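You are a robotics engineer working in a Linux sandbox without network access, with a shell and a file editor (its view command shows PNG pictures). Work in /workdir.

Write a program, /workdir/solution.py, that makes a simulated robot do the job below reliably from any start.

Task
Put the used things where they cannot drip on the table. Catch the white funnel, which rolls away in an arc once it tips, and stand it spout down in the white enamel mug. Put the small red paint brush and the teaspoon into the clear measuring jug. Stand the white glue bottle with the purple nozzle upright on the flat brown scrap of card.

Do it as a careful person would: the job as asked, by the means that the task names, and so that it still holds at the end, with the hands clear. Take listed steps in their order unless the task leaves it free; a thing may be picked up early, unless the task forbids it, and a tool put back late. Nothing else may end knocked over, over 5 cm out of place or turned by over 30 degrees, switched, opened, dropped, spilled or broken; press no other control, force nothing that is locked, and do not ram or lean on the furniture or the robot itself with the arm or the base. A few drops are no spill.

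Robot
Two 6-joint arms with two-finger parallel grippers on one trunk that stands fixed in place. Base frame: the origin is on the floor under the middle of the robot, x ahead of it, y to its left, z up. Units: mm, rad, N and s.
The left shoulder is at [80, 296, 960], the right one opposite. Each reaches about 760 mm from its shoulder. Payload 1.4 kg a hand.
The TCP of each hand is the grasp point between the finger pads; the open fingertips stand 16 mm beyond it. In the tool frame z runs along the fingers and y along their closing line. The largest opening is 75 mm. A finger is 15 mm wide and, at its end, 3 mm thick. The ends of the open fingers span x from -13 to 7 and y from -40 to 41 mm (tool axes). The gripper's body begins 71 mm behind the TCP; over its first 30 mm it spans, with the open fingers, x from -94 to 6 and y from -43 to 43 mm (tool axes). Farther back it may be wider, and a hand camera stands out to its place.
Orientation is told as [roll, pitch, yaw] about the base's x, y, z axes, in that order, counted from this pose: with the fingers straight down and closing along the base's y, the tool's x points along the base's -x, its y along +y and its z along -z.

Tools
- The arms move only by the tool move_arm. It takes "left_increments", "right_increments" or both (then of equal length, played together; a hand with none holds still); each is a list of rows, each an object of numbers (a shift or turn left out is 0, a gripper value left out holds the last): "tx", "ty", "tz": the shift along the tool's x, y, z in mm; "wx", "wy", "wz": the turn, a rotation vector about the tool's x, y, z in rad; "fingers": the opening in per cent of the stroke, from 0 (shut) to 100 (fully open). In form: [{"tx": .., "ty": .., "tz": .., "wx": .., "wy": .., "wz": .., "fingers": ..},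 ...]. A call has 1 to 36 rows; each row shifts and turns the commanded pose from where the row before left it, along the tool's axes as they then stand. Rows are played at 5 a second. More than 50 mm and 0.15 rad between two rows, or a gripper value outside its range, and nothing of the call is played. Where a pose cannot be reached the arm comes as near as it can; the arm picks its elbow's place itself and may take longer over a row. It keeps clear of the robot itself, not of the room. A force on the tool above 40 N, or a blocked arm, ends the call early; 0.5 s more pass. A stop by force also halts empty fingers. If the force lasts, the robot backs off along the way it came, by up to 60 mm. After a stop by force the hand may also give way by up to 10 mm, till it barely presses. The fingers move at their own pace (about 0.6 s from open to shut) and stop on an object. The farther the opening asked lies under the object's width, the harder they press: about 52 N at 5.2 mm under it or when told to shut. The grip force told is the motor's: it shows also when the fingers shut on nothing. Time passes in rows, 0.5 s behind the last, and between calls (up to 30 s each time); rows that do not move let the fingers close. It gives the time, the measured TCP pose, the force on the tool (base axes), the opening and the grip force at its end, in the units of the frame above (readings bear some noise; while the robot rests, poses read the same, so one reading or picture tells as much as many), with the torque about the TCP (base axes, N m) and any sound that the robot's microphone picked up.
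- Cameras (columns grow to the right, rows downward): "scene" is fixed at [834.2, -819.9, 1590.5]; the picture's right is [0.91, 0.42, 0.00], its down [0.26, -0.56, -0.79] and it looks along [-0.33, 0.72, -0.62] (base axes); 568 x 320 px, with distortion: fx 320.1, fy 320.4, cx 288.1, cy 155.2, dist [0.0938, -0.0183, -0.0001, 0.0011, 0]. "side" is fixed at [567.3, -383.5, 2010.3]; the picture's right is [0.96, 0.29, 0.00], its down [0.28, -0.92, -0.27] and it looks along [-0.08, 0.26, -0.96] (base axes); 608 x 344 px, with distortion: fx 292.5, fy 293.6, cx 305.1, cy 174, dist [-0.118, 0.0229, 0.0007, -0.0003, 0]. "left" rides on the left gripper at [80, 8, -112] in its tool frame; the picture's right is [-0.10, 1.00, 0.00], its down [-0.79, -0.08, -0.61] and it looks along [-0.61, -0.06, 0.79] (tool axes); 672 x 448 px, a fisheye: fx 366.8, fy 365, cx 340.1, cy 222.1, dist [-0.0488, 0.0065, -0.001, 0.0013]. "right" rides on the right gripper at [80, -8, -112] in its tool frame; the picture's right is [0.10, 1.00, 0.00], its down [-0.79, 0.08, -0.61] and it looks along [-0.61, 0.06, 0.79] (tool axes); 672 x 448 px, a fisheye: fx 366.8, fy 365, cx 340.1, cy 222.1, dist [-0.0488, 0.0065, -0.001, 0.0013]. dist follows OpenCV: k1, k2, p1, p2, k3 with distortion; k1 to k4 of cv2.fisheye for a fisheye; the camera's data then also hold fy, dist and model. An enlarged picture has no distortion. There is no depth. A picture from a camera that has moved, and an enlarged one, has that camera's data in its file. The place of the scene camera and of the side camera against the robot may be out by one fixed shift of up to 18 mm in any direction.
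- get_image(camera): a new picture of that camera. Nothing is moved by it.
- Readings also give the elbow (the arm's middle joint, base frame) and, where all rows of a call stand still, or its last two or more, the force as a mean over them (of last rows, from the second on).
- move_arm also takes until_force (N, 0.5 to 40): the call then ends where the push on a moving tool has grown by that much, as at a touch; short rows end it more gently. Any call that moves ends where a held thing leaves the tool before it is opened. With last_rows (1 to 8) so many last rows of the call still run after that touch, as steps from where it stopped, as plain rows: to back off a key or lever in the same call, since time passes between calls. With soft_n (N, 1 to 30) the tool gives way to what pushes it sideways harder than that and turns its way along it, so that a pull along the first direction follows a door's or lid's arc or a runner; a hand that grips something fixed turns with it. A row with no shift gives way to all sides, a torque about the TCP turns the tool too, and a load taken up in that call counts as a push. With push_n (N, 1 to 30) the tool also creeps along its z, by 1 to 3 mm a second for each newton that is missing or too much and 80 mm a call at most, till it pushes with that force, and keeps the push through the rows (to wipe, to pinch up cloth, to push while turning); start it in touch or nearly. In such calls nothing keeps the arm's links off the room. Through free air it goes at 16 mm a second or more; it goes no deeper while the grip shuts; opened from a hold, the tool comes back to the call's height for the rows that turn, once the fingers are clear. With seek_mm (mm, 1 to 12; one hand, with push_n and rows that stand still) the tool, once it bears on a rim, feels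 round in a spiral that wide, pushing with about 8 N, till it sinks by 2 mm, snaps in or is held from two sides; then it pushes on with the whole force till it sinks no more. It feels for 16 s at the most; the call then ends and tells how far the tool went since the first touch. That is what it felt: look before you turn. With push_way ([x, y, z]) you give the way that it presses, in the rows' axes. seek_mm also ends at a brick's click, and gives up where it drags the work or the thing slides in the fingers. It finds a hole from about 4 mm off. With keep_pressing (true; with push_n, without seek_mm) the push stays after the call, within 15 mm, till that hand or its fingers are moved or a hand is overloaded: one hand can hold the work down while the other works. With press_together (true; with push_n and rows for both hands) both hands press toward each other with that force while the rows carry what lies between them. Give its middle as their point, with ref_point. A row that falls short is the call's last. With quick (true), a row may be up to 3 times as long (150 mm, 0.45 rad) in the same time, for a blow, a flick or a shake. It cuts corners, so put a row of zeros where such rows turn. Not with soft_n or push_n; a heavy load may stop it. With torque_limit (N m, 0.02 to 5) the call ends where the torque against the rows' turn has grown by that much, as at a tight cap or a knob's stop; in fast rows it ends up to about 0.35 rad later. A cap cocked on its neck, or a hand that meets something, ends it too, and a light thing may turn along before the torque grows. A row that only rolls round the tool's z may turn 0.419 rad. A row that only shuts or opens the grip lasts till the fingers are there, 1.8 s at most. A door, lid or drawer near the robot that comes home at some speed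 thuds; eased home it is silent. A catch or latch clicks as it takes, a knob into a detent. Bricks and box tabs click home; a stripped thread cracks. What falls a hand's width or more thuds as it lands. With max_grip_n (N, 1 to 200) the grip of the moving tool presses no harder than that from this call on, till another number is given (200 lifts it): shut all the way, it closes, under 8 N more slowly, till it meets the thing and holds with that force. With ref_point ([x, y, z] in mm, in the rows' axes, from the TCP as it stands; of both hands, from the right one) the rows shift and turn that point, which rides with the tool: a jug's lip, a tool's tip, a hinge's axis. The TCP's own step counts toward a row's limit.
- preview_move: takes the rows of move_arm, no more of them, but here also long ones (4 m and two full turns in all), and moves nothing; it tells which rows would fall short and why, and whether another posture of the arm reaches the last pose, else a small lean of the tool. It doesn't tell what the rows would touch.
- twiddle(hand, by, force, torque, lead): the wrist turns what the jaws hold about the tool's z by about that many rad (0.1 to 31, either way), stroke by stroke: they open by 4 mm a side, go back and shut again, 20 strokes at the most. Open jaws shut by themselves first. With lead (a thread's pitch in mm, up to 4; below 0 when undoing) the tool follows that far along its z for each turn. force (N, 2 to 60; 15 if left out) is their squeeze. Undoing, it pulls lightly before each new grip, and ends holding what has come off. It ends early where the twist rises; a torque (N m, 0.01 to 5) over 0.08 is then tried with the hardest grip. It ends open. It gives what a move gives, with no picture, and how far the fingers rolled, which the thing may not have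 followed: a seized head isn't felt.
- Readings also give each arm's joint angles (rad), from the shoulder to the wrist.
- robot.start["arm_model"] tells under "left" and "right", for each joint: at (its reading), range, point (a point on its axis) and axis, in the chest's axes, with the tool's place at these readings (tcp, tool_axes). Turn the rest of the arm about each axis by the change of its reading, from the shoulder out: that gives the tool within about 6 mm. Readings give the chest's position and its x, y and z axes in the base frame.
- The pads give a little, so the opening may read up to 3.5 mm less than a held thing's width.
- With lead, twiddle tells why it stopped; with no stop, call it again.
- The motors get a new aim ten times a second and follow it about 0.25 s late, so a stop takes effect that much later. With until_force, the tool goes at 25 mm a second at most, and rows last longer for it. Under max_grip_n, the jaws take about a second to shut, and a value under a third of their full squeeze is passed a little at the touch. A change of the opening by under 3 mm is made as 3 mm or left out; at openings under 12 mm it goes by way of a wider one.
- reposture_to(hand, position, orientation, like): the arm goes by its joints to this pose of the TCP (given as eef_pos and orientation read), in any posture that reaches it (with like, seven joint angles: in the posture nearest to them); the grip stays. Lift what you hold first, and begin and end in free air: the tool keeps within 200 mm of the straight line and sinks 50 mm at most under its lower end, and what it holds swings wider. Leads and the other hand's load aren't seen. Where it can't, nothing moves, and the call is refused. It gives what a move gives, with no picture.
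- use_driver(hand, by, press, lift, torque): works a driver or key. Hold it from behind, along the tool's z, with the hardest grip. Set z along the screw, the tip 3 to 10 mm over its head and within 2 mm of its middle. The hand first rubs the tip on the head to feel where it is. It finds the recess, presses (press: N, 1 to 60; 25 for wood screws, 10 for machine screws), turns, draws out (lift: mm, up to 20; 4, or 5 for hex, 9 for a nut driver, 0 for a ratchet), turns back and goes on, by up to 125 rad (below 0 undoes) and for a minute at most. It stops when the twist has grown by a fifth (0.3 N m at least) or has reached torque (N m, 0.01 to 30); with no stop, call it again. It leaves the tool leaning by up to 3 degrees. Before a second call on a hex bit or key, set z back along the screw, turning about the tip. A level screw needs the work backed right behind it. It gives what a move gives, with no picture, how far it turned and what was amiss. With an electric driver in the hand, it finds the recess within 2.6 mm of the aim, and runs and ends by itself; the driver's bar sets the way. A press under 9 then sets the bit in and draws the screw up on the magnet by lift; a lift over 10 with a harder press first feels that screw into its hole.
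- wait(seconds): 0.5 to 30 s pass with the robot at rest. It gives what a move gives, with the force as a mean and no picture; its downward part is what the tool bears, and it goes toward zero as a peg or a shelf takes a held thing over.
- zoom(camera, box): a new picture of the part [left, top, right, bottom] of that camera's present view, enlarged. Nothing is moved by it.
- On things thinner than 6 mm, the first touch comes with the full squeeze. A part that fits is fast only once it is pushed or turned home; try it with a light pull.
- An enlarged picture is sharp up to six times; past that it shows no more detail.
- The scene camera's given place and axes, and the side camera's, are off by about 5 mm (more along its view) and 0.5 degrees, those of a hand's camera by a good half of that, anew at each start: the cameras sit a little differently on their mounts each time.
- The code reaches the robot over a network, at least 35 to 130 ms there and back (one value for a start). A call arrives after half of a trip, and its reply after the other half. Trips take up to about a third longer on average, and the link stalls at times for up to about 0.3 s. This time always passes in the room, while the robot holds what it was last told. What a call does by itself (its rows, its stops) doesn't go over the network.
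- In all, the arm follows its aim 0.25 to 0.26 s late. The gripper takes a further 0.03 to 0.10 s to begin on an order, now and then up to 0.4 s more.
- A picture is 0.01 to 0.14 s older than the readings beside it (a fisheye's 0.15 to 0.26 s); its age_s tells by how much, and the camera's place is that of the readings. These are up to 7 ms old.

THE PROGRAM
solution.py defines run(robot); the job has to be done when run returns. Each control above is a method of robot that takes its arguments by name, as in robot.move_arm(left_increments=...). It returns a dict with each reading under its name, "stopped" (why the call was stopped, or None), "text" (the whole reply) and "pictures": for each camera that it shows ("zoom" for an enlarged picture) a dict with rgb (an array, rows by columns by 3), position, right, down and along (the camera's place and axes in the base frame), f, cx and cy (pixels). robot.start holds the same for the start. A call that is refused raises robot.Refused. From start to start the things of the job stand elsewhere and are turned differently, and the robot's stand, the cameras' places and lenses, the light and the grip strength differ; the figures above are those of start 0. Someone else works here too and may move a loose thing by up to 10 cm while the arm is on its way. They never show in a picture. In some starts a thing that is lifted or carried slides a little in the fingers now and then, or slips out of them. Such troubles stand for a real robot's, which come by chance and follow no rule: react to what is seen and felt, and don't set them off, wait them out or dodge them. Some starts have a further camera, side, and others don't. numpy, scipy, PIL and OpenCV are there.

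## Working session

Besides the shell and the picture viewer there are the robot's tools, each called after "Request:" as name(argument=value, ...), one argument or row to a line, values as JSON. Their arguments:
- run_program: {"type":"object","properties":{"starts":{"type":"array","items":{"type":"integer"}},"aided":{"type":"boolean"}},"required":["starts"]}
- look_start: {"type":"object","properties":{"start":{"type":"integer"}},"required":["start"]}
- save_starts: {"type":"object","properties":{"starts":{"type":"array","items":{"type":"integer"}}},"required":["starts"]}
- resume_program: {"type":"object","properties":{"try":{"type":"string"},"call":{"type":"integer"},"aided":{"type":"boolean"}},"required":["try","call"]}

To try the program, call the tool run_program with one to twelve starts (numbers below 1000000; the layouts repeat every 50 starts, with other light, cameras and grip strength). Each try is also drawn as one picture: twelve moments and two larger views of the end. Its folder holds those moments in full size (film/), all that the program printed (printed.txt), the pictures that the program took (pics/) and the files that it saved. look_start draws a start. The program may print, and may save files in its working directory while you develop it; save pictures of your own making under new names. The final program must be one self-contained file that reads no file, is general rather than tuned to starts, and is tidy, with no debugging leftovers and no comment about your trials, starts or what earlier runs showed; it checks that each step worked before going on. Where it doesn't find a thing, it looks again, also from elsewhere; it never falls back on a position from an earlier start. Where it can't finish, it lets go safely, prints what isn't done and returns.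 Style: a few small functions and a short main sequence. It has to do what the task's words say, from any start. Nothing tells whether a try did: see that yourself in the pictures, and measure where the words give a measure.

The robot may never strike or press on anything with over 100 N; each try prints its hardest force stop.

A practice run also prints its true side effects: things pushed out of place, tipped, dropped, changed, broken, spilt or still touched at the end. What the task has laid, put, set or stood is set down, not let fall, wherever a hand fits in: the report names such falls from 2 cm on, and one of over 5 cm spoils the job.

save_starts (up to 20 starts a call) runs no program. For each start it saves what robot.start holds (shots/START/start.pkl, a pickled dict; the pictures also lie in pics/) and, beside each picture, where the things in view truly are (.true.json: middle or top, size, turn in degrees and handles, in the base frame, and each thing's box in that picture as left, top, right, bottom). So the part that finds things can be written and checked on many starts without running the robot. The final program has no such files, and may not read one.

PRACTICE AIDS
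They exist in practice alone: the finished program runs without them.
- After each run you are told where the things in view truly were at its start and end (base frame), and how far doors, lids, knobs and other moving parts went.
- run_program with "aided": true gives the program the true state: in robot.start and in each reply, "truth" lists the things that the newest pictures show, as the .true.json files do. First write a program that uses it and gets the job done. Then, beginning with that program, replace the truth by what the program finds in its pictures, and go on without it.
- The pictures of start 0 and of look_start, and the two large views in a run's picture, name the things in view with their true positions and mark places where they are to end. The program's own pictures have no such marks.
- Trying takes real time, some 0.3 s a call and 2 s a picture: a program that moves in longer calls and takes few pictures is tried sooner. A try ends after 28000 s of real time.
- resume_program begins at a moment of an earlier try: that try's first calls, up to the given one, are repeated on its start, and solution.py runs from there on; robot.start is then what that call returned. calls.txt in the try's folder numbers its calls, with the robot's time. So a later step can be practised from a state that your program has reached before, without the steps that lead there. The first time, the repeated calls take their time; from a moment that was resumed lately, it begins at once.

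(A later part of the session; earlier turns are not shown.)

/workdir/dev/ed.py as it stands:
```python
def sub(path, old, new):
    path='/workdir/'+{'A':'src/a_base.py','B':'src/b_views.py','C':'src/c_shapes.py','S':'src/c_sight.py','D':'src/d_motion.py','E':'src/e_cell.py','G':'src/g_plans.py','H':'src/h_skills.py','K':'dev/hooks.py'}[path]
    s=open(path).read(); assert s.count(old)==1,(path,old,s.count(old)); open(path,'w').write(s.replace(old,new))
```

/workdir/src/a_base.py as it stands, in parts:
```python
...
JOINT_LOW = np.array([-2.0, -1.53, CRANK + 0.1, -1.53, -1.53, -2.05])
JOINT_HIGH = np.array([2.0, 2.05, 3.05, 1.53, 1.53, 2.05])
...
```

```bash
cd /workdir/dev; python - <<'E'
from ed import sub
sub('D', "np.clip(motors, JOINT_LOW - 0.02, JOINT_HIGH + 0.02)", "np.clip(motors, JOINT_LOW, JOINT_HIGH)")
E
cd /workdir; ./build.sh; cat dev/test.json; cat src/e_cell.py src/g_plans.py
```

```text
{}


# ---------------------------------------------------------------- the work cell

PARKED = np.array([-0.25, -0.75, 1.85, 1.2, 0, 0])  # joint angles of the right arm; the left mirrors them
SURVEY = np.array([[0.67, 0.15, 1.27, 1.41, -0.45, -1.88], [-0.24, 0.49, 0.72, 1.4, 0.34, -1.83],
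                   [0.37, 0.1, 1.1, 1.44, -0.12, 0.38], [-0.19, 0.21, 1.33, 0.93, 0.41, 1.87],
                   [-0.56, 0.52, 0.93, 1.09, 0.67, 1.85]])
UNSEEN = np.vstack([lattice((330, 660), (-700, 700), (1055, 1055), 20), lattice((660, 660), (-700, 700), (1055, 1260), 20)])
WORK_AREA = lattice((340, 800), (-620, 560), (TABLE, TABLE + 140), 35)
NEARBY = 135  # how far around its last place a thing is looked for at first
HOME = {"funnel": "mug", "brush": "jug", "spoon": "jug", "bottle": "card"}


def mirrored(hand, q):
    return q * np.where([True, False, False, False, True, True], -SIDE[hand], 1)


def charted(views):
    return [view for view in views if view.charted]


class Cell:
    """The arms, the cameras and what is known about the things on the table."""

    def __init__(self, robot):
        self.robot = robot
        self.arms = {hand: Arm(robot, hand) for hand in SIDE}
        self.fixed = {name: picture_pose(robot.start["pictures"][name])
                      for name in ("side", "scene") if name in robot.start["pictures"]}
        self.chart, self.built, self.fixtures = None, None, UNSEEN
        self.things, self.first_seen, self.done, self.laid = {}, {}, set(), {name: [] for name in HOME}

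    def other(self, arm):
        return self.arms["left" if arm.hand == "right" else "right"]

    def holder(self, name):
        return next((arm for arm in self.arms.values() if arm.thing == name), None)

    def where(self, name):
        arm = self.holder(name)
        return arm.pose() @ inv(arm.hold) if arm else self.things[name]

    def cloud(self, arm, carried=None):
        """Obstacle points for an arm: as things are, or as they will be once it carries a thing alone."""
        other = self.other(arm)
        centres, radii = other.balls(mirrored(other.hand, PARKED) if carried else None)
        skin = (centres[:, None] + radii[:, None, None] * BALL).reshape(-1, 3)
        things = np.vstack([self.fixtures] + [apply(self.where(name), SHAPES[name])
                                              for name in self.things if name not in (carried, arm.thing, "card")])
        floors = [norm(things - self.things[name][:3, 3]) < 50 for name in ("mug", "jug") if name in self.things]
        return np.vstack([things[~(np.any(floors, 0) & (things[:, 2] < TABLE + 8) & (carried is not None))], skin])

    def travel(self, arm, goal):
        for q in Space(arm, self.cloud(arm)).route(goal):
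            arm.swing(q)

    def park(self, arm):
        if abs(arm.joints() - mirrored(arm.hand, PARKED)).max() > 0.2:
            self.travel(arm, mirrored(arm.hand, PARKED))

    def masked(self, view):
        for arm in self.arms.values():
            centres, radii = arm.balls()
            if view.camera == arm.hand:
                own = hand_balls(arm.width())
                own = own[own[:, 2] > -100]
                view.hide(apply(view.pose @ inv(arm.mount), own[:, :3]), own[:, 3] + 2.5)
            else:
                view.hide(centres, radii + 7)
        return view

    def hand_view(self, arm):
        """A new view from a hand. If it fits the chart, it trims the arm's pose."""
        arm.reply = self.robot.wait(seconds=0.5)
        plain = forward(arm.hand, arm.joints()) @ arm.mount
        view = View(self.robot.get_image(camera=arm.hand)["pictures"][arm.hand], arm.hand, plain)
        view.joints = arm.read_joints()
        self.masked(view)
        view.charted = self.chart is not None and register([view], self.chart, (5, 0.015), 600)
        if view.charted:
            arm.trim = view.pose @ inv(plain)
        view.pose = arm.trim @ plain
        return view

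    def fixed_views(self, points):
        """Enlarged pictures from the fixed cameras that together show the points."""
        views = []
        for name, pose in self.fixed.items():
            picture = self.robot.start["pictures"][name]
            full, local = np.array(picture["rgb"].shape[1::-1]), apply(inv(pose), points)
            pixels = cv2.projectPoints(local, np.zeros(3), np.zeros(3), lens_matrix(picture),
                                       np.array(picture.get("dist", np.zeros(5)), float))[0][:, 0]
            pixels = pixels[((pixels > 0) & (pixels < full)).all(1) & (norm(local[:, :2]) < 1.4 * local[:, 2])]
            if not len(pixels):
                continue
            size = full / np.clip(np.median(norm(local)) / picture["f"] / 1.15, 1.5, 5)
            low, span = pixels.min(0), np.ptp(pixels, axis=0) + 1
            counts = np.ceil(span / size / 0.97)
            for tile in np.unique((pixels - low) // (span / counts), axis=0):
                corner = np.clip(low + (tile + 0.5) * span / counts - size / 2, 0, full - size)
                zoom = self.robot.zoom(camera=name, box=np.r_[corner, corner + size].tolist())["pictures"]["zoom"]
                views.append(self.masked(View(zoom, name, pose)))
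        return views

    def look(self, points=WORK_AREA):
        return [self.hand_view(arm) for arm in self.arms.values()] + self.fixed_views(points)

    def raise_arms(self):
        for arm in self.arms.values():
            pose = arm.pose()
            arm.slide(arm.solve(shift(z=max(1015 - pose[2, 3], 0)) @ pose), 150)
            arm.swing(np.r_[arm.joints()[0], PARKED[1:]])
            arm.swing(mirrored(arm.hand, PARKED))

    def tour(self):
        """Hand views from all over the table."""
        views = []
        for arm in self.arms.values():
            for q in SURVEY:
                self.travel(arm, mirrored(arm.hand, q))
                views.append(self.hand_view(arm))
            self.park(arm)
        return views

    def calibrate(self, fixed, views):
        """Bring all cameras and both arms into agreement on the wood grain, as one fixed camera sees it."""
        main, *others = self.fixed
        for doubt, tries in (((10, 0.05), 4000), ((3, 0.008), 200), (None, 0)):
            self.chart = grain_map([view for view in fixed if view.camera == main])[0]
            if not tries:
                break
            sightings = [view for view in views if register([view], self.chart, doubt, tries)]
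            if any(sum(view.camera == hand for view in sightings) < 2 for hand in SIDE):
                raise Trouble("the hand cameras could not be calibrated")
            self.fixed[main] = calibrate(self.arms, sightings, self.fixed[main], (doubt[0], 0.008 if tries > 200 else 0.002))
            for view in fixed + views:
                arm = self.arms.get(view.camera)
                view.pose = forward(arm.hand, view.joints + arm.offset) @ arm.mount if arm else self.fixed[view.camera]
        for view in views:
            view.charted = register([view], self.chart, (3, 0.008), 200)
        for name in others:
            tiles = [view for view in fixed if view.camera == name]
            if tiles and register(tiles, self.chart, (8, 0.01), 600):
                self.fixed[name] = tiles[0].pose

    def survey(self):
        """Views of the table from all sides. The first ones calibrate and show what is built up on it."""
        fixed, views = self.fixed_views(WORK_AREA), self.tour()
        if self.built is None:
            self.calibrate(fixed, views)
            self.built = built_up(fixed + views)
            rows, columns = np.nonzero((self.built > cv2.erode(self.built.astype(np.uint8), disc(15)))[::6, ::6])
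            self.fixtures = np.vstack([cells_to_points(6 * rows, 6 * columns, TABLE + z) for z in range(0, 370, 10)])
            block = self.seek("block", charted(fixed + views))
            self.things.update({"block": block.pose} if block.match > SURE else {})
        return fixed + views

    def loose(self):
        """The things that are still to be moved or to take something up."""
        return [name for name in PARTS if any(name in job for job in HOME.items() if job[0] not in self.done)]

    def free_cells(self, name, centre, radius):
        """Where on the table, within a circle, the middle of a thing could be."""
        taken = self.built.astype(np.uint8)
        for other in set(self.things) - {name, "card"}:
            points = apply(self.where(other), SHAPES[other])
            cells = (points[points[:, 2] < TABLE + 40, 1::-1] - [AREA[2], AREA[0]]) / CELL
            if len(cells):
                cv2.fillConvexPoly(taken, cv2.convexHull(cells.astype(np.int32)), 1)
        taken[:20] = taken[-40:] = taken[:, :40] = taken[:, -20:] = 1
        near = norm((cells_to_points(*np.indices(taken.shape), 0) - centre)[..., :2]) < radius
        return near & (cv2.dilate(taken, disc(17)) == 0)

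    def seek(self, name, views, centre=0, radius=FAR):
        """The best fit of a thing on the table. What looked the same when it was first seen elsewhere doesn't count."""
        place, before = self.first_seen.get(name, (0, []))
        fits = [found for found in search(name, views, self.free_cells(name, centre, radius))
                if norm(middle(name, found.pose) - place) < 40 or found.match > match(name, found.pose, before) + 0.07]
        return best(fits + [Fit(0.0, shift())])

    def locate(self, name, views, radius=NEARBY):
        """Whether a thing is seen on the table: where it was, else around there. What stands in it moves along."""
        old, views = self.things.get(name), charted(views)
        if old is None:
            found = self.seek(name, views)
        else:
            found = fit_resting(name, old, views)
            if found.match < SURE:
                other = self.seek(name, views, middle(name, old), radius)
                found = other if other.match > max(found.match, SEEN) + 0.07 else found
            if upright(found.pose) and name != "bottle" and gap(found.pose, old) > 8:
                found = settle(name, found.pose, views)
        if found.match > SEEN:
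            self.things[name] = found.pose
            self.first_seen.setdefault(name, (middle(name, found.pose), views))
            for content in self.done:
                if HOME[content] == name:
                    self.things[content] = found.pose @ inv(old) @ self.things[content]
        return found.match > SEEN


# ---------------------------------------------------------------- grips, goals and plans

BACK = shift(z=-55)  # from a grip to where the approach begins and the retreat ends
LIFT = shift(-12, 0, 50)
FINGER_BALLS = 24
ANY = (-np.pi, np.pi)

# hold: the tool's pose in the thing's frame; down and above: the thing's poses in the goal's frame
Plan = namedtuple("Plan", "merit arm name grip goal hold down above")


class Family:
    """Poses with their costs, made from parameters that lie between limits."""

    def __init__(self, make, *limits, **facts):
        self.make, (self.low, self.high) = make, np.reshape(limits, (-1, 2)).T
        self.__dict__.update(facts)

    def __call__(self, shares):
        return self.make(*(self.low + np.clip(shares, 0, 1) * (self.high - self.low)).T)


def across(height, azimuth, lean, flip):
    """A pinch across the thing's axis; at lean 0 the fingers point down that axis."""
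    return shift(z=height) @ turn("z", azimuth) @ turn("y", lean) @ DOWN @ turn("z", np.pi * (flip > 0))


def by_handle(height, side, lean, flip):
    """A flat handle rolls over unless both fingertips are level."""
    askew = np.interp(abs(np.sin(side)), (0, 0.06, 0.2, 0.6), (0, 2, 35, 50))
    return across(height, side, lean, flip), askew + 3 * abs(lean - 1.5)


def by_spout(height, azimuth, lean, flip):
    return across(height, azimuth, lean, flip), 3 * abs(lean - 2.1)


def by_rim(azimuth, swing, flip):
    wall = turn("z", azimuth) @ shift(52.5, 0, 113) @ turn("y", 0.45) @ turn("x", swing)
    return wall @ DOWN @ turn("z", np.pi / 2 * np.sign(flip)), 8 * abs(swing)


def by_body(height, lean, flip):
    return across(height, 0, lean, flip), 0.1 * height - 8


def by_cap(azimuth, lean, flip):
    return across(141, azimuth, lean, flip), 15


SPOUT = Family(by_spout, (24, 30), ANY, (1.6, 2.7), (-1, 1), opening=60, width=(7, 21))
RIM = Family(by_rim, (0.7, 5.6), (-0.6, 0.6), (-1, 1), opening=42, width=(1.5, 14))
GRIPS = {
    "funnel": [RIM, SPOUT],
    "brush": [Family(by_handle, (146, 152), (-0.4, 0.4), (0.85, 2.3), (-1, 1), opening=50, width=(15, 29))],
    "spoon": [Family(by_handle, (100, 122), (face - 0.4, face + 0.4), (0.85, 2.3), (-1, 1), opening=32, width=(1, 12))
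              for face in (0, np.pi)],
    "bottle": [Family(by_body, (75, 94), (-1.6, 1.6), (-1, 1), opening=75, width=(32, 48)),
               Family(by_cap, ANY, (0.5, 1.6), (-1, 1), opening=70, width=(22, 34))],
}


def stood(x, y, z, azimuth, lean, spin):
    return shift(x, y, z) @ turn("z", azimuth) @ turn("y", lean) @ turn("z", spin)


def in_mug(azimuth, lean, spin):
    return stood(0, 0, 7, azimuth, lean, spin), 0


def in_jug(x, y, z, azimuth, lean, spin):
    return stood(x, y, z, azimuth, lean, spin), 0.4 * (z - 8) + np.maximum(z - 20, 0)


def against_far_wall(offset, z, azimuth, lean, spin):
    pose, cost = in_jug(offset * np.cos(azimuth), offset * np.sin(azimuth), z, azimuth, lean, spin)
    return pose, cost + 3 * abs(azimuth) + 0.15 * (25 - offset) + 4 * abs(np.sin(spin))


def on_card(x, y, spin):
    return inv(RESTS["card"][0][0]) @ stood(x, y, 3, 0, 0, spin), 0.15 * abs(x) + 0.6 * abs(y)


GOALS = {
    "funnel": Family(in_mug, ANY, (0, 0.06), ANY, base="mug", rise=92, sway=0.7),
    "brush": Family(against_far_wall, (-25, 25), (8, 30), (-2, 2), (0.12, 0.45), ANY, base="jug", rise=158, sway=0.6),
    "spoon": Family(in_jug, (-36, 36), (-36, 36), (8, 36), ANY, (0, 0.6), ANY, base="jug", rise=158, sway=0.6),
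    "bottle": Family(on_card, (-24, 24), (-14, 14), ANY, base="card", rise=60, sway=0.1),
}


def offered(taker):
    """The funnel in the air between the arms, its mouth toward the taker."""
    def make(x, y, z, azimuth, lean, spin):
        side = SIDE[taker.hand]
        return stood(x, side * y, z, side * azimuth, lean, spin), 8 * abs(azimuth - 2.3) + 8 * abs(lean - 1.4)
    return Family(make, (440, 520), (-70, 10), (1080, 1180), (1.9, 2.6), (1.0, 1.8), ANY, base=None, rise=0, sway=0)


def handy(name, giver, taker, tried):
    """On the table before the taker, in line with its reach and away from the places already tried."""
    def make(x, y, z, yaw, way, spin):
        dx, dy, way = x - 60, y - 300 * SIDE[taker.hand], (way > 0) * (len(RESTS[name]) - 1)
        askew = abs(np.cos(yaw - np.arctan2(dy, dx) + np.pi / 2 * (name == "bottle"))) * (name != "funnel")
        rests = np.array([rest for rest, _ in RESTS[name]])
        cost = 30 * askew + 0.15 * abs(np.hypot(dx, dy) - 430) + 25 * way * (name != "spoon") + 1.5 * (z - 1)
        cost += 8 * (giver is not taker) + sum(30 * np.exp(-(np.hypot(x - a, y - b) / 80) ** 2) for a, b, _ in tried)
        return on_table(x, y, yaw) @ shift(z=z) @ rests[way] @ turn("z", spin * (name == "funnel")), cost
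    return Family(make, (430, 560), (-360, 360), (1, 22), ANY, (-1, 1), ANY, base=None, rise=50, sway=0)


def frame(cell, goal):
    """The frame in which a goal is given; how a round vessel is turned doesn't count."""
    pose = cell.things[goal.base] if goal.base else shift()
    return shift(*pose[:3, 3]) if upright(pose) else pose


def above_table(tool):
    """Draw tool poses back till the fingertips are no lower than the table."""
    tips = apply(tool, vec([7, 7, -8, -8], [6, -6, 6, -6], 16))[..., 2].min(-1)
    return tool @ shift(z=-np.minimum(np.maximum(TABLE - tips, 0) / np.maximum(-tool[..., 2, 2], 0.3), 16))


def raised(arm, thing, rise, sway):
    """A thing's poses lifted, and leant about its origin toward the arm."""
    x, y, z = thing[:, :3, 3].T
    pivot = shift(x, y, z) @ turn("z", np.arctan2(y - 300 * SIDE[arm.hand], x - 60))
    return shift(z=rise) @ pivot @ turn("y", -sway) @ inv(pivot) @ thing


def within_wall(down, above):
    """Whether a long thing stays inside the jug's wall all the way down."""
    axis = apply(between(down, above, np.linspace(0, 0.8, 5)), vec(0, 0, np.arange(0, 150, 14)))
    return ((axis[..., 2] > 150) | (norm(axis[..., :2]) < 54)).all((0, 2))


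def safety(grip, empty, laden, tool, hover, load=None):
    """How much room, in mm, an arm has: laden between these tool poses and hover, empty on the way straight back."""
    way = between(tool, hover, np.linspace(0, 1, 4))
    q = inverse(laden.arm.hand, np.concatenate([way, [tool, tool @ BACK]]))
    room = np.minimum(100 * joint_room(q - laden.arm.offset).min(0), 16)
    for space, part, opening in ((empty, q[4:], grip.opening), (laden, q[:4], np.mean(grip.width))):
        good = room > 2
        room[good] = np.minimum(room[good], space.hand_room(part[:, good], opening, FINGER_BALLS, 14).min(0) + 2)
    if load is not None:
        good = room > 2
        room[good] = np.minimum(room[good], 1.5 * laden.gaps(apply(way[:, good], load[good]), 1, 11).min((0, 2)))
    return room - 30 * (~good)


def plan(cell, arm, name, grip, goal):
    """The best way to take a thing, unless it is held already, and to bring it to a goal. No way has merit -inf."""
    pose, base, count = cell.where(name), frame(cell, goal), len(grip.low)
    here, there = Space(arm, cell.cloud(arm)), Space(arm, cell.cloud(arm, name))

    def weigh(x):
        (hold, cost), (down, extra) = grip(x[:, :count]), goal(x[:, count:-1])
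        room, sway = np.full((2, len(x)), 16.0), np.clip(x[:, -1], 0, 1) * goal.sway
        if arm.thing:
            hold, cost = np.array([arm.hold] * len(x)), 0
        else:
            tool = above_table(pose @ hold)
            hold, room[0] = inv(pose) @ tool, safety(grip, here, there, tool, LIFT @ tool)
        above, good = raised(arm, base @ down, goal.rise, sway), room[0] > 2
        if goal.base == "jug":
            good &= within_wall(down, inv(base) @ above)
        room[1] = -200
        room[1, good] = safety(grip, there, there, (base @ down @ hold)[good], (above @ hold)[good],
                               apply(inv(hold[good]), SPARSE[name]))
        merit = (room + 2 * np.minimum(room - 9, 0) + 3 * np.minimum(room - 5, 0)).sum(0) - cost - extra - 5 * sway
        return merit, room.min(0), hold, down, inv(base) @ above

    x = evolve(lambda x: weigh(x)[0], RNG.uniform(size=(2500, count + len(goal.low) + 1)), 0.18, 20, 160, 16, 0.83)[0]
    merit, room, *poses = (column[0] for column in weigh(x[None]))
    return Plan(merit if room > 3 else -np.inf, arm, name, grip, goal, *poses)


def choose(cell, name, give_up=False):
    """A plan that brings a thing to its place; else one that hands it over, or lays it where it is easier to take."""
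    near, holder = cell.arms["left" if cell.things[HOME[name]][1, 3] > 0 else "right"], cell.holder(name)
    taker, tried = cell.other(near) if name == "funnel" else near, cell.laid[name]
    ways = [(holder, holder.grip)] if holder else list(product(cell.arms.values(), GRIPS[name]))
    stages = [[(arm, grip, GOALS[name]) for arm, grip in ways],
              [(arm, grip, offered(near)) for arm, grip in ways if grip is SPOUT and arm is not near],
              [(arm, grip, handy(name, arm, taker, tried)) for arm, grip in ways]]
    job = Plan(-np.inf, *[None] * 7)
    for options in stages[2 * give_up:]:
        job = best([job] + [plan(cell, arm, name, grip, goal) for arm, grip, goal in options])
        if job.merit > 8 - 12 * len(tried) - 8 * bool(holder):
            break
    if job.merit == -np.inf:
        raise Trouble(f"no way to move the {name}")
    return job
```

```bash
cd /workdir; cat src/h_skills.py; cat dev/hooks.py
```

```text
# ---------------------------------------------------------------- steps

# How far a held thing may be from where it was last seen, in tool axes: if it has kept still, and if it has slid.
STEADY, SLID = (2.5, 1.5, 2.5, 0.015, 0.025, 0.015), (7, 2, 7, 0.03, 0.15, 0.03)
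PRESS = 5  # how far below the table the fingertips aim for the thin spoon
LEANS = {"funnel": [(-10, 0.3)], "brush": [(-36, 0.57), (-10, 0.42), (20, 0.22)], "spoon": [(-40, 0.72), (-5, 0.42)]}


def around(*poses):
    return np.vstack([pose[:3, 3] + 120 * BALL for pose in poses])


def own_view(arm, views):
    return next(view for view in views if view.camera == arm.hand)


def check_hold(cell, arm, views):
    """See that the thing is still held, and how it now sits between the fingers."""
    if not arm.holding():
        raise Trouble(f"the {arm.thing} is no longer held")
    own = own_view(arm, views)
    if not own.charted:
        sags = (0, 12, 24) if arm.thing == "bottle" else (0,)
        change = displacement(arm.thing, cell.where(arm.thing), charted(views), sags).pose
        arm.trim, own.pose = change @ arm.trim, change @ own.pose
    tool, views = arm.pose(), [view for view in views if view.charted or view is own]
    found = fit(arm.thing, tool @ inv(arm.hold), views, tool, STEADY)
    for pivot in (0, 0.15, -0.15, 0.4, -0.4, 0.7, -0.7):
        if found.match < SURE or not pivot:
            other = fit(arm.thing, tool @ turn("y", pivot) @ inv(arm.hold), views, tool, SLID)
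            doubt = 0.06 + 0.2 * abs(pivot) + 0.4 * max(0.55 - other.match, 0)
            found = best([found, other._replace(match=other.match - doubt)])
    if found.match > 0.25:
        arm.hold = inv(found.pose) @ tool


def sight(cell, arm, name):
    """Where a thing is that the arm is about to take. If the chart can't trim the arm, the thing does."""
    views, giver = cell.look(around(cell.where(name))), cell.other(arm)
    if giver.thing:
        check_hold(cell, giver, views)
    seen, own = giver.thing or cell.locate(name, views), own_view(arm, views)
    found = displacement(name, cell.where(name), [own])
    if not seen and not found.match:
        raise Trouble(f"the {name} is not to be seen")
    if not own.charted:
        arm.trim = inv(found.pose) @ arm.trim
    return cell.where(name)


def take(cell, job):
    """Approach the thing in two stages with a look after each, and close the fingers on it."""
    arm, planned = job.arm, cell.where(job.name) @ job.hold
    arm.fingers(job.grip.opening)
    cell.travel(arm, inverse(arm.hand, planned @ BACK))
    arm.grip = job.grip
    for short, within in ((22, 4), (6, 2)):
        pose = sight(cell, arm, job.name)
        tool = above_table(pose @ job.hold)
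        if gap(tool, planned) > 15:
            raise Trouble(f"the {job.name} has moved")
        arm.reach(tool @ shift(z=-short), 50, within, 2)
    arm.reach(shift(z=-PRESS * (job.name == "spoon")) @ tool, 30, 2)
    arm.fingers(0)
    if not job.grip.width[0] < arm.width() < job.grip.width[1]:
        raise Trouble(f"the fingers missed the {job.name}")
    hold = inv(pose) @ arm.pose()
    arm.thing, arm.hold = job.name, hold @ shift(y=(inv(hold) @ job.hold)[1, 3])


def pick_up(cell, name):
    job = choose(cell, name)
    take(cell, job)
    job.arm.reach(LIFT @ job.arm.pose())
    check_hold(cell, job.arm, cell.look(around(job.arm.pose())))


def check_way(cell, job, pose):
    """Look at the held thing and its goal. Returns the tool pose that now brings it to a pose in the goal's frame."""
    views = cell.look(around(job.arm.pose(), frame(cell, job.goal) @ job.down))
    check_hold(cell, job.arm, views)
    if job.goal.base:
        load = apply(cell.where(job.name), SPARSE[job.name])
        for view in views:
            view.hide(load, np.full(len(load), 8.0))
        cell.locate(job.goal.base, views)
    return frame(cell, job.goal) @ pose @ job.arm.hold


def carry(cell, name, give_up=False):
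    """Bring the held thing above its next goal, anew whenever the goal or the hold turns out to have changed."""
    for _ in range(4):
        job = choose(cell, name, give_up)
        planned = frame(cell, job.goal) @ job.above @ job.hold
        cell.travel(job.arm, inverse(job.arm.hand, planned))
        job.arm.reach(planned)
        if gap(check_way(cell, job, job.above), planned) < 12:
            return job
    raise Trouble(f"the {name} does not keep still")


def let_go(arm):
    """Open the fingers, lift them off whatever they may touch, and draw back along them."""
    grip, arm.grip, arm.thing = arm.grip, None, None
    arm.fingers(grip.opening)
    lifted = shift(z=8) @ arm.pose()
    arm.slide(arm.solve(lifted))
    arm.slide(arm.solve(lifted @ BACK))


def set_down(cell, job):
    """Lower the thing, rest its weight and let go. Outside the deep jug there is a last look just before it lands."""
    arm, hover, tool = job.arm, job.arm.aimed_joints(), frame(cell, job.goal) @ job.down @ job.arm.hold
    try:
        above = frame(cell, job.goal) @ job.above @ arm.hold
        arm.reach(above)
        arm.reach(between(tool, above, 20 / job.goal.rise))
        if job.goal.base != "jug":
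            planned, tool = tool, check_way(cell, job, job.down)
            if gap(tool, planned) > 25:
                raise Trouble(f"the {job.name} or its goal has moved")
    except Trouble:
        arm.slide(hover)
        if job.goal.base == "jug":
            give_up(cell, job.name)
        raise
    arm.nudge(shift(z=6) @ tool, 30)
    arm.nudge(tool, 30)
    if job.goal.base != "jug":
        arm.slide(arm.solve(shift(z=-3) @ tool), 30)
    cell.things[job.name] = landed(job.name, frame(cell, job.goal) @ job.down)
    let_go(arm)
    cell.park(arm)


def hand_over(cell, giver):
    """The other arm takes the offered funnel by its rim."""
    job = plan(cell, cell.other(giver), giver.thing, RIM, GOALS[giver.thing])
    if job.merit == -np.inf:
        raise Trouble(f"no way to hand the {job.name} over")
    take(cell, job)
    let_go(giver)
    cell.park(giver)
    check_hold(cell, job.arm, cell.look(around(job.arm.pose())))


def in_place(cell, name, lost=False):
    """Whether a thing that has left the hand is seen in its place. If not, it is looked for on the table."""
    home = cell.things[HOME[name]]
    views = charted(cell.survey() if lost else cell.look(around(home)))
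    if name == "bottle":
        if not cell.locate(name, views):
            return False
        foot = (RESTS["card"][0][0] @ inv(home) @ cell.things[name])[:2, 3]
        return upright(cell.things[name]) and (abs(foot) < (45, 28)).all()
    poses = [home @ turn("z", azimuth) @ stood(x, 0, 5, 0, lean, 0)
             for azimuth in np.arange(12) * np.pi / 6 for x, lean in LEANS[name]]
    found = best(fit(name, pose, views, pose @ shift(z=80), (9, 9, 4, 0.12, 0.12, 0.4)) for pose in poses)
    if found.match < SURE:
        stray = cell.seek(name, views if lost else charted(cell.look()))
        if stray.match > max(found.match, SEEN if lost else SURE):
            cell.things[name] = stray.pose
            return False
    if found.match > 0.2:
        cell.things[name] = found.pose
        return True
    return False


def free_hands(cell):
    """Open and park the hands that hold nothing, and look for what has slipped out of them."""
    for arm in cell.arms.values():
        if arm.thing:
            arm.fingers(0)
        if not arm.holding():
            lost = arm.thing
            over_home = lost and norm(cell.where(lost)[:2, 3] - cell.things[HOME[lost]][:2, 3]) < 120
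            cell.things.pop(lost, None)
            if arm.grip:
                let_go(arm)
            cell.park(arm)
            if over_home and in_place(cell, lost, True):
                cell.done.add(lost)


def update(cell, name):
    """Find the things again: from where the arms are parked, else from all sides."""
    def enough(views, radius):
        return needed <= {thing for thing in cell.loose() if cell.locate(thing, views, radius)}

    needed = {name, HOME[name]}
    if not (needed <= set(cell.things) and enough(cell.look(), NEARBY) or enough(cell.survey(), FAR)):
        raise Trouble(f"the {name} or the {HOME[name]} is not to be seen")


def deliver(cell, name):
    """One go at a thing: to its place, into the other hand, or to where it is easier to take."""
    free_hands(cell)
    if name in cell.done:
        return
    if not cell.holder(name):
        update(cell, name)
        pick_up(cell, name)
    job = carry(cell, name)
    if not job.goal.rise:
        return hand_over(cell, job.arm)
    set_down(cell, job)
    if job.goal is not GOALS[name]:
        cell.laid[name].append(middle(name, cell.things[name]))
    elif in_place(cell, name):
        cell.done.add(name)


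def give_up(cell, name):
    """Lay a thing that can't be delivered as it is held on a free part of the table."""
    free_hands(cell)
    if cell.holder(name):
        set_down(cell, carry(cell, name, True))


def put_down(cell, name):
    """As the last resort, lower a thing straight down and let go."""
    arm = cell.holder(name)
    if arm:
        cell.things[name] = landed(name, cell.where(name))
        try:
            arm.slide(arm.solve(cell.things[name] @ arm.hold), 40)
        finally:
            let_go(arm)
    free_hands(cell)


def run(robot):
    cell = Cell(robot)
    cell.raise_arms()
    for name in HOME:
        for step in [deliver] * 14 + [give_up] * 2 + [put_down]:
            try:
                if name not in cell.done:
                    step(cell, name)
            except (Trouble, robot.Refused) as trouble:
                print(f"{name}: {trouble}")
    for name in HOME:
        if name not in cell.done:
            print(f"Not done: the {name} is not in its place.")

# ================= development hooks (not part of the final program)
import pickle as _pk, time as _tm, traceback as _tb
_LOGF=open('log.txt','w'); _N=[0]; _CELL=[None]; _TRUTH={}; _T0=_tm.time()
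_NAMES={'funnel':'funnel','mug':'enamel mug','jug':'measuring jug','bottle':'glue bottle','brush':'paint brush','spoon':'teaspoon','card':'scrap card'}
def _fmt(x):
    if isinstance(x,np.ndarray): return '['+' '.join('%.1f'%v if abs(v)<100 else '%.0f'%v for v in x.ravel())+']'
    if isinstance(x,float): return '%.2f'%x
    return str(x)
def LOG(*a):
    c=_CELL[0]; t=max(x.reply['t'] for x in c.arms.values()) if c else 0
    print('%4.0f %4.0f'%(t,_tm.time()-_T0),*map(_fmt,a),file=_LOGF,flush=True)
def _centre(name,pose):
    p=SHAPES[name]; return apply(pose,((p.min(0)+p.max(0))/2)[None])[0]
def _vs(name,pose):
    t=_TRUTH.get(_NAMES[name])
    if not t: return ''
    return 'err '+_fmt(_centre(name,pose)-np.array(t['centre']))+' true tilt %s yaw %s low %.0f'%(t['tilt'],t['yaw'],t['foot_top_z'][0]-880)
class _Robot:
    def __init__(s,r): s._r=r; s.start=r.start; s.Refused=r.Refused
    def __getattr__(s,k):
        f=getattr(s._r,k)
        def g(**kw):
            r=f(**kw); t=r.get('truth') if k in('zoom','get_image') else None
            if t: _TRUTH.update({x['name']:x for x in (t['things'] if isinstance(t,dict) else t)})
            if k=='move_arm':
                for key in r:
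                    if 'sound' in key or 'heard' in key: LOG('   SOUND',key,r[key])
            return r
        return g
def _dump(views,tag):
    c=_CELL[0]; _N[0]+=1
    vs=[{**{k:v for k,v in x.__dict__.items() if k not in('cues','rgb','clear')},'jpg':cv2.imencode('.jpg',x.rgb,[1,96,cv2.IMWRITE_JPEG_SAMPLING_FACTOR,cv2.IMWRITE_JPEG_SAMPLING_FACTOR_444])[1],'png':cv2.imencode('.png',np.clip(x.clear,0,FAR).astype(np.uint16))[1]} for x in views]
    _pk.dump(dict(tag=tag,views=vs,truth=dict(_TRUTH),things=dict(c.things),done=set(c.done),built=None if c.built is None else np.packbits(c.built),arms={h:dict(pose=a.pose(),joints=a.joints(),offset=a.offset,mount=a.mount,thing=a.thing,hold=a.hold,width=a.width()) for h,a in c.arms.items()}),open('look%03d.pkl'%_N[0],'wb'))
def _wrap(owner,key,after=None,before=None):
    f=getattr(owner,key) if isinstance(owner,type) else owner[key]
    def g(*a,**k):
        m=before(*a,**k) if before else None
        try: r=f(*a,**k)
        except Trouble as e:
            if not getattr(e,'told',0): LOG('!! TROUBLE in',key,':',e); e.told=1
            raise
        if after: after(m,r,*a,**k)
        return r
    if isinstance(owner,type): setattr(owner,key,g)
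    else: owner[key]=g
_G=globals()
_wrap(Cell,'__init__',lambda m,r,c,robot:_CELL.__setitem__(0,c))
def _a_look(m,r,c,*a):
    tag=[f.name for f in _tb.extract_stack() if f.name not in('g','_a_look','<lambda>')][-2:]
    _dump(r,tag); LOG('  look',_N[0],*tag,len(r),*[('%s %s'%(h[0],_fmt(x.pose()[:3,3]-forward(h,x.joints())[:3,3])) if v.charted else h[0]+' --') for (h,x),v in zip(c.arms.items(),r)])
_wrap(Cell,'look',_a_look,lambda *a:_TRUTH.clear())
def _a_built(m,r,c): _dump(r,['survey']); LOG('survey dumped',_N[0],len(r),'uncharted',len(r)-len(charted(r)))
_wrap(Cell,'survey',_a_built)
_LAST=[]
_wrap(_G,'fit_resting',lambda m,r,*a:_LAST.append(r))
def _b_loc(c,n,v,*a): _LAST.clear(); return c.things.get(n)
def _a_loc(old,r,c,n,v,*a):
    if not r: return LOG('   locate',n,'UNSEEN',*[float(f.match) for f in _LAST[:1]],'best %.2f'%max(f.match for f in _LAST))
    ms=[f.match for f in _LAST if f.pose is c.things[n]]; far=[f.match for f in _LAST if norm(middle(n,f.pose)-middle(n,c.things[n]))>25]
    LOG('   locate',n,float(ms[0]),'first %.2f false %.2f'%(_LAST[0].match,max(far,default=0)) if len(_LAST)>1 else '','moved %.1f'%norm(middle(n,old)-middle(n,c.things[n])) if old is not None else middle(n,c.things[n]),_vs(n,c.things[n]))
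_wrap(Cell,'locate',_a_loc,_b_loc)
_FITS=[]
_wrap(_G,'fit',lambda m,r,*a,**k:_FITS.append(r))
def _b_hold(c,a,v): _FITS.clear(); return a.hold
def _a_hold(old,r,c,a,v):
    d=to_six(inv(a.hold)@old); LOG('   hold',a.thing,'w',float(a.width()),'m',' '.join('%.2f'%f.match for f in _FITS),'change',d[:3],np.degrees(d[3:]),_vs(a.thing,c.where(a.thing)),'est tilt %.0f'%np.degrees(np.arccos(np.clip(c.where(a.thing)[2,2],-1,1))))
_wrap(_G,'check_hold',_a_hold,_b_hold)
_wrap(_G,'displacement',lambda m,r,n,p,v,*x:(LOG('   displ',*[x.camera for x in v][:3],float(_FITS[-2].match),float(_FITS[-1].match),r.pose[:3,3]),_FITS.clear()))
def _a_plan(m,r,c,*a):
    if r.merit>-np.inf: LOG(' plan',r.name,r.arm.hand,r.grip.make.__name__,r.goal.base or r.goal.rise,float(r.merit),'tool z',(c.where(r.name)@r.hold)[:3,2],(frame(c,r.goal)@r.down@r.hold)[:3,2],'down',(frame(c,r.goal)@r.down)[:3,3],(frame(c,r.goal)@r.down)[:3,2])
_wrap(_G,'plan',_a_plan)
_wrap(Arm,'reach',lambda m,r,a,goal,*x:LOG('    reach',a.hand[0],goal[:3,3]-a.pose()[:3,3],'gap %.1f'%gap(goal,a.pose()),'bias',np.degrees(a.aimed_joints()-a.joints())))
_wrap(Arm,'fingers',lambda m,r,a,o:LOG('    fingers',a.hand[0],o,float(a.width())))
_wrap(Arm,'send'); _wrap(Space,'route',lambda m,r,*a:LOG('    route',len(r)))
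for _k in ('take','pick_up','give_up','put_down','carry','set_down','hand_over','let_go','deliver','choose'):
    _wrap(_G,_k,None,lambda *a,_k=_k:LOG(_k.upper(),*[x for x in a if isinstance(x,str)],*[(x.arm.hand,x.grip.make.__name__,x.goal.base) for x in a if isinstance(x,Plan)]))
def _a_in(m,r,c,n,*x): LOG('IN_PLACE',n,r,'unknown') if n not in c.things else LOG('IN_PLACE',n,r,'best %.2f'%max([f.match for f in _FITS if f.pose is c.things[n]] or [0]),_vs(n,c.things[n]),'est tilt %.0f'%np.degrees(np.arccos(np.clip(c.things[n][2,2],-1,1))))
_wrap(_G,'in_place',_a_in,lambda *a:_FITS.clear())
_run=run
import os as _os, json as _js
_TEST=_js.load(open('/workdir/dev/test.json')).get(_os.getcwd().split('start')[-1],{}) if _os.path.exists('/workdir/dev/test.json') else {}
_send=Arm.send
def _drop_send(a,rows):
    d=_TEST.get('drop')
    if d and a.thing==d[0] and a.grip.make.__name__==d[1] and len(rows)>8 and 'carry' in [f.name for f in _tb.extract_stack()]:
        _TEST.pop('drop'); k=int(len(rows)*d[2]); _send(a,rows[:k]+[{'fingers':70}]); LOG('FORCED DROP at',a.pose()[:3,3])
        a.command=read_pose(a.reply,a.hand); raise Trouble('forced drop')
    return _send(a,rows)
Arm.send=_drop_send
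def run(robot):
    LOG(str(_TEST))
    if _TEST.get('noside'): robot.start['pictures'].pop('side',None)
    try: _run(_Robot(robot))
    except BaseException: LOG(_tb.format_exc()); raise
    import resource; LOG('END rss MB',resource.getrusage(0).ru_maxrss//1024)
```

Request:
run_program(
  starts=[184,135,137,138,139,140],
  aided=true,
)

```text
start 184: the program ran to its end; ended at 716 s after 560 calls; force stops 0; side effects: none; picture: runs/027_start184/film.png
truly, at the start (base frame, mm): funnel middle [591.0, 16.0, 942.0], turned 97.0 degrees; enamel mug middle [593.0, 319.0, 920.0], turned -168.0 degrees; paint brush middle [428.0, -361.0, 887.0], turned -61.0 degrees; measuring jug middle [641.0, -178.0, 952.0], turned -105.0 degrees; teaspoon middle [432.0, -17.0, 887.0], turned 179.0 degrees; glue bottle middle [454.0, 170.0, 967.0], turned -104.0 degrees; scrap card middle [729.0, 140.0, 881.0], turned -90.0 degrees; sanding block middle [480.0, -600.0, 895.0], turned -90.0 degrees
truly, at the end (base frame, mm): funnel middle [600.0, 330.0, 946.0], turned 130.0 degrees; enamel mug middle [593.0, 319.0, 920.0], turned -168.0 degrees; paint brush middle [681.0, -159.0, 970.0], turned -178.0 degrees; measuring jug middle [641.0, -178.0, 952.0], turned -104.0 degrees; teaspoon middle [643.0, -151.0, 937.0], turned -158.0 degrees; glue bottle middle [730.0, 145.0, 970.0], turned -122.0 degrees; scrap card middle [729.0, 140.0, 881.0], turned -90.0 degrees; sanding block middle [480.0, -600.0, 895.0], turned -90.0 degrees
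truly, parts that move: cooler latch turns from 0 (shut) to 90 (open) degrees: -0 at the start, -0 to -0 on the way, -0 at the end; tool case clasp turns from 0 (shut) to 75 (open) degrees: 0 at the start, 0 to 0 on the way, 0 at the end; plain end carrying handle turns from 0 (shut) to 168 (open) degrees: -0 at the start, -0 to -0 on the way, -0 at the end; cooler lid turns from 0 (shut) to 100 (open) degrees: -0 at the start, -0 to -0 on the way, -0 at the end; drain end carrying handle turns from 0 (shut) to 168 (open) degrees: -0 at the start, -0 to -0 on the way, -0 at the end
bottle: the left arm stopped: stopped in row 7 (left hand): the held thing left the tool; the commanded pose is now the measured one

start 135: the program ran to its end; ended at 460 s after 397 calls; force stops 0; side effects: none; picture: runs/027_start135/film.png
truly, at the start (base frame, mm): funnel middle [598.0, 52.0, 942.0], turned -76.0 degrees; enamel mug middle [617.0, 254.0, 920.0], turned -9.0 degrees; paint brush middle [457.0, -357.0, 887.0], turned 79.0 degrees; measuring jug middle [719.0, -314.0, 952.0], turned -51.0 degrees; teaspoon middle [411.0, -26.0, 887.0], turned 115.0 degrees; glue bottle middle [457.0, 291.0, 967.0], turned 63.0 degrees; scrap card middle [729.0, 140.0, 881.0], turned -90.0 degrees; sanding block middle [480.0, -600.0, 895.0], turned -90.0 degrees
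truly, at the end (base frame, mm): funnel middle [610.0, 264.0, 946.0], turned 36.0 degrees; enamel mug middle [617.0, 254.0, 920.0], turned -9.0 degrees; paint brush middle [749.0, -298.0, 971.0], turned -180.0 degrees; measuring jug middle [719.0, -315.0, 952.0], turned -52.0 degrees; teaspoon middle [724.0, -303.0, 949.0], turned 174.0 degrees; glue bottle middle [737.0, 140.0, 970.0], turned 11.0 degrees; scrap card middle [729.0, 140.0, 881.0], turned -90.0 degrees; sanding block middle [480.0, -600.0, 895.0], turned -90.0 degrees
truly, parts that move: cooler latch turns from 0 (shut) to 90 (open) degrees: -0 at the start, -0 to -0 on the way, -0 at the end; tool case clasp turns from 0 (shut) to 75 (open) degrees: 0 at the start, 0 to 0 on the way, 0 at the end; plain end carrying handle turns from 0 (shut) to 168 (open) degrees: -0 at the start, -0 to -0 on the way, -0 at the end; cooler lid turns from 0 (shut) to 100 (open) degrees: -0 at the start, -0 to -0 on the way, -0 at the end; drain end carrying handle turns from 0 (shut) to 168 (open) degrees: -0 at the start, -0 to -0 on the way, -0 at the end

start 137: the program ran to its end; ended at 557 s after 537 calls; force stops 0; side effects: none; picture: runs/027_start137/film.png
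truly, at the start (base frame, mm): funnel middle [585.0, 114.0, 942.0], turned -62.0 degrees; enamel mug middle [620.0, 282.0, 920.0], turned -104.0 degrees; paint brush middle [460.0, -334.0, 887.0], turned -43.0 degrees; measuring jug middle [682.0, -376.0, 952.0], turned 3.0 degrees; teaspoon middle [533.0, -78.0, 887.0], turned -133.0 degrees; glue bottle middle [512.0, 319.0, 967.0], turned 71.0 degrees; scrap card middle [729.0, 140.0, 881.0], turned -90.0 degrees; sanding block middle [480.0, -600.0, 895.0], turned -90.0 degrees
truly, at the end (base frame, mm): funnel middle [625.0, 307.0, 946.0], turned 59.0 degrees; enamel mug middle [620.0, 282.0, 920.0], turned -104.0 degrees; paint brush middle [703.0, -378.0, 970.0], turned -179.0 degrees; measuring jug middle [682.0, -376.0, 952.0], turned 3.0 degrees; teaspoon middle [667.0, -384.0, 936.0], turned 153.0 degrees; glue bottle middle [730.0, 145.0, 970.0], turned 67.0 degrees; scrap card middle [729.0, 140.0, 881.0], turned -90.0 degrees; sanding block middle [480.0, -600.0, 895.0], turned -90.0 degrees
truly, parts that move: cooler latch turns from 0 (shut) to 90 (open) degrees: -0 at the start, -0 to -0 on the way, -0 at the end; plain end carrying handle turns from 0 (shut) to 168 (open) degrees: -0 at the start, -0 to -0 on the way, -0 at the end; cooler lid turns from 0 (shut) to 100 (open) degrees: -0 at the start, -0 to -0 on the way, -0 at the end; drain end carrying handle turns from 0 (shut) to 168 (open) degrees: -0 at the start, -0 to -0 on the way, -0 at the end

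start 138: the program ran to its end; ended at 740 s after 591 calls; force stops 0; side effects: none; picture: runs/027_start138/film.png
truly, at the start (base frame, mm): funnel middle [576.0, 60.0, 942.0], turned -137.0 degrees; enamel mug middle [567.0, 325.0, 920.0], turned -2.0 degrees; paint brush middle [431.0, -246.0, 887.0], turned -66.0 degrees; measuring jug middle [705.0, -151.0, 952.0], turned 89.0 degrees; teaspoon middle [437.0, -72.0, 887.0], turned -73.0 degrees; glue bottle middle [451.0, 462.0, 967.0], turned -129.0 degrees; scrap card middle [729.0, 190.0, 881.0], turned -90.0 degrees; sanding block middle [480.0, -550.0, 895.0], turned -90.0 degrees
truly, at the end (base frame, mm): funnel middle [548.0, 315.0, 946.0], turned -123.0 degrees; enamel mug middle [567.0, 325.0, 920.0], turned -2.0 degrees; paint brush middle [735.0, -148.0, 970.0], turned -137.0 degrees; measuring jug middle [705.0, -151.0, 952.0], turned 89.0 degrees; teaspoon middle [702.0, -205.0, 951.0], turned 22.0 degrees; glue bottle middle [726.0, 184.0, 970.0], turned -179.0 degrees; scrap card middle [728.0, 190.0, 881.0], turned -90.0 degrees; sanding block middle [480.0, -550.0, 895.0], turned -90.0 degrees
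truly, parts that move: cooler latch turns from 0 (shut) to 90 (open) degrees: -0 at the start, -0 to -0 on the way, -0 at the end; tool case clasp turns from 0 (shut) to 75 (open) degrees: 0 at the start, 0 to 0 on the way, 0 at the end; drain end carrying handle turns from 0 (shut) to 168 (open) degrees: -0 at the start, -0 to -0 on the way, -0 at the end; plain end carrying handle turns from 0 (shut) to 168 (open) degrees: -0 at the start, -0 to -0 on the way, -0 at the end; cooler lid turns from 0 (shut) to 100 (open) degrees: -0 at the start, -0 to -0 on the way, -0 at the end
spoon: the right arm stopped: stopped in row 11 (right hand): the held thing left the tool; the commanded pose is now the measured one
spoon: the right arm stopped: stopped in row 1 (right hand): the held thing left the tool; the commanded pose is now the measured one
bottle: the left arm stopped: stopped in row 12 (left hand): the arm was blocked; the commanded pose is now the measured one

start 139: the program ran to its end; ended at 539 s after 522 calls; force stops 0; side effects: none; picture: runs/027_start139/film.png
truly, at the start (base frame, mm): funnel middle [629.0, -148.0, 942.0], turned 112.0 degrees; enamel mug middle [510.0, 192.0, 920.0], turned -5.0 degrees; paint brush middle [434.0, -452.0, 887.0], turned -52.0 degrees; measuring jug middle [650.0, -354.0, 952.0], turned 3.0 degrees; teaspoon middle [497.0, -145.0, 887.0], turned 84.0 degrees; glue bottle middle [494.0, 282.0, 967.0], turned 11.0 degrees; scrap card middle [729.0, 40.0, 881.0], turned -90.0 degrees; sanding block middle [480.0, -700.0, 895.0], turned -90.0 degrees
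truly, at the end (base frame, mm): funnel middle [487.0, 188.0, 946.0], turned -144.0 degrees; enamel mug middle [510.0, 192.0, 920.0], turned -5.0 degrees; paint brush middle [673.0, -354.0, 971.0], turned -179.0 degrees; measuring jug middle [650.0, -354.0, 952.0], turned 3.0 degrees; teaspoon middle [647.0, -365.0, 944.0], turned 161.0 degrees; glue bottle middle [729.0, 39.0, 970.0], turned 55.0 degrees; scrap card middle [729.0, 40.0, 881.0], turned -90.0 degrees
truly, parts that move: cooler latch turns from 0 (shut) to 90 (open) degrees: -0 at the start, -0 to -0 on the way, -0 at the end; tool case clasp turns from 0 (shut) to 75 (open) degrees: 0 at the start, 0 to 0 on the way, 0 at the end; plain end carrying handle turns from 0 (shut) to 168 (open) degrees: -0 at the start, -0 to -0 on the way, -0 at the end; tool case lid turns from 0 (shut) to 105 (open) degrees: -0 at the start, -0 to -0 on the way, -0 at the end; drain end carrying handle turns from 0 (shut) to 168 (open) degrees: -0 at the start, -0 to -0 on the way, -0 at the end; cooler lid turns from 0 (shut) to 100 (open) degrees: -0 at the start, -0 to -0 on the way, -0 at the end
funnel: the funnel has moved

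start 140: the program ran to its end; ended at 565 s after 548 calls; force stops 0; side effects: none; picture: runs/027_start140/film.png
truly, at the start (base frame, mm): funnel middle [429.0, 61.0, 942.0], turned -167.0 degrees; enamel mug middle [519.0, 230.0, 920.0], turned 130.0 degrees; paint brush middle [379.0, -446.0, 887.0], turned -55.0 degrees; measuring jug middle [666.0, -287.0, 952.0], turned 84.0 degrees; teaspoon middle [448.0, -146.0, 887.0], turned 15.0 degrees; glue bottle middle [380.0, 170.0, 967.0], turned 10.0 degrees; scrap card middle [679.0, 90.0, 881.0], turned -90.0 degrees; sanding block middle [430.0, -650.0, 895.0], turned -90.0 degrees
truly, at the end (base frame, mm): funnel middle [532.0, 227.0, 946.0], turned 70.0 degrees; enamel mug middle [519.0, 230.0, 920.0], turned 130.0 degrees; paint brush middle [700.0, -301.0, 970.0], turned -180.0 degrees; measuring jug middle [666.0, -287.0, 952.0], turned 84.0 degrees; teaspoon middle [683.0, -291.0, 947.0], turned -134.0 degrees; glue bottle middle [683.0, 97.0, 970.0], turned 1.0 degrees; scrap card middle [679.0, 90.0, 881.0], turned -90.0 degrees; sanding block middle [430.0, -650.0, 895.0], turned -90.0 degrees
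truly, parts that move: cooler latch turns from 0 (shut) to 90 (open) degrees: -0 at the start, -0 to -0 on the way, -0 at the end; tool case clasp turns from 0 (shut) to 75 (open) degrees: 0 at the start, 0 to 0 on the way, 0 at the end; tool case lid turns from 0 (shut) to 105 (open) degrees: -0 at the start, -0 to -0 on the way, -0 at the end; plain end carrying handle turns from 0 (shut) to 168 (open) degrees: -0 at the start, -0 to -0 on the way, -0 at the end; drain end carrying handle turns from 0 (shut) to 168 (open) degrees: -0 at the start, -0 to -0 on the way, -0 at the end; cooler lid turns from 0 (shut) to 100 (open) degrees: -0 at the start, -0 to -0 on the way, -0 at the end
```

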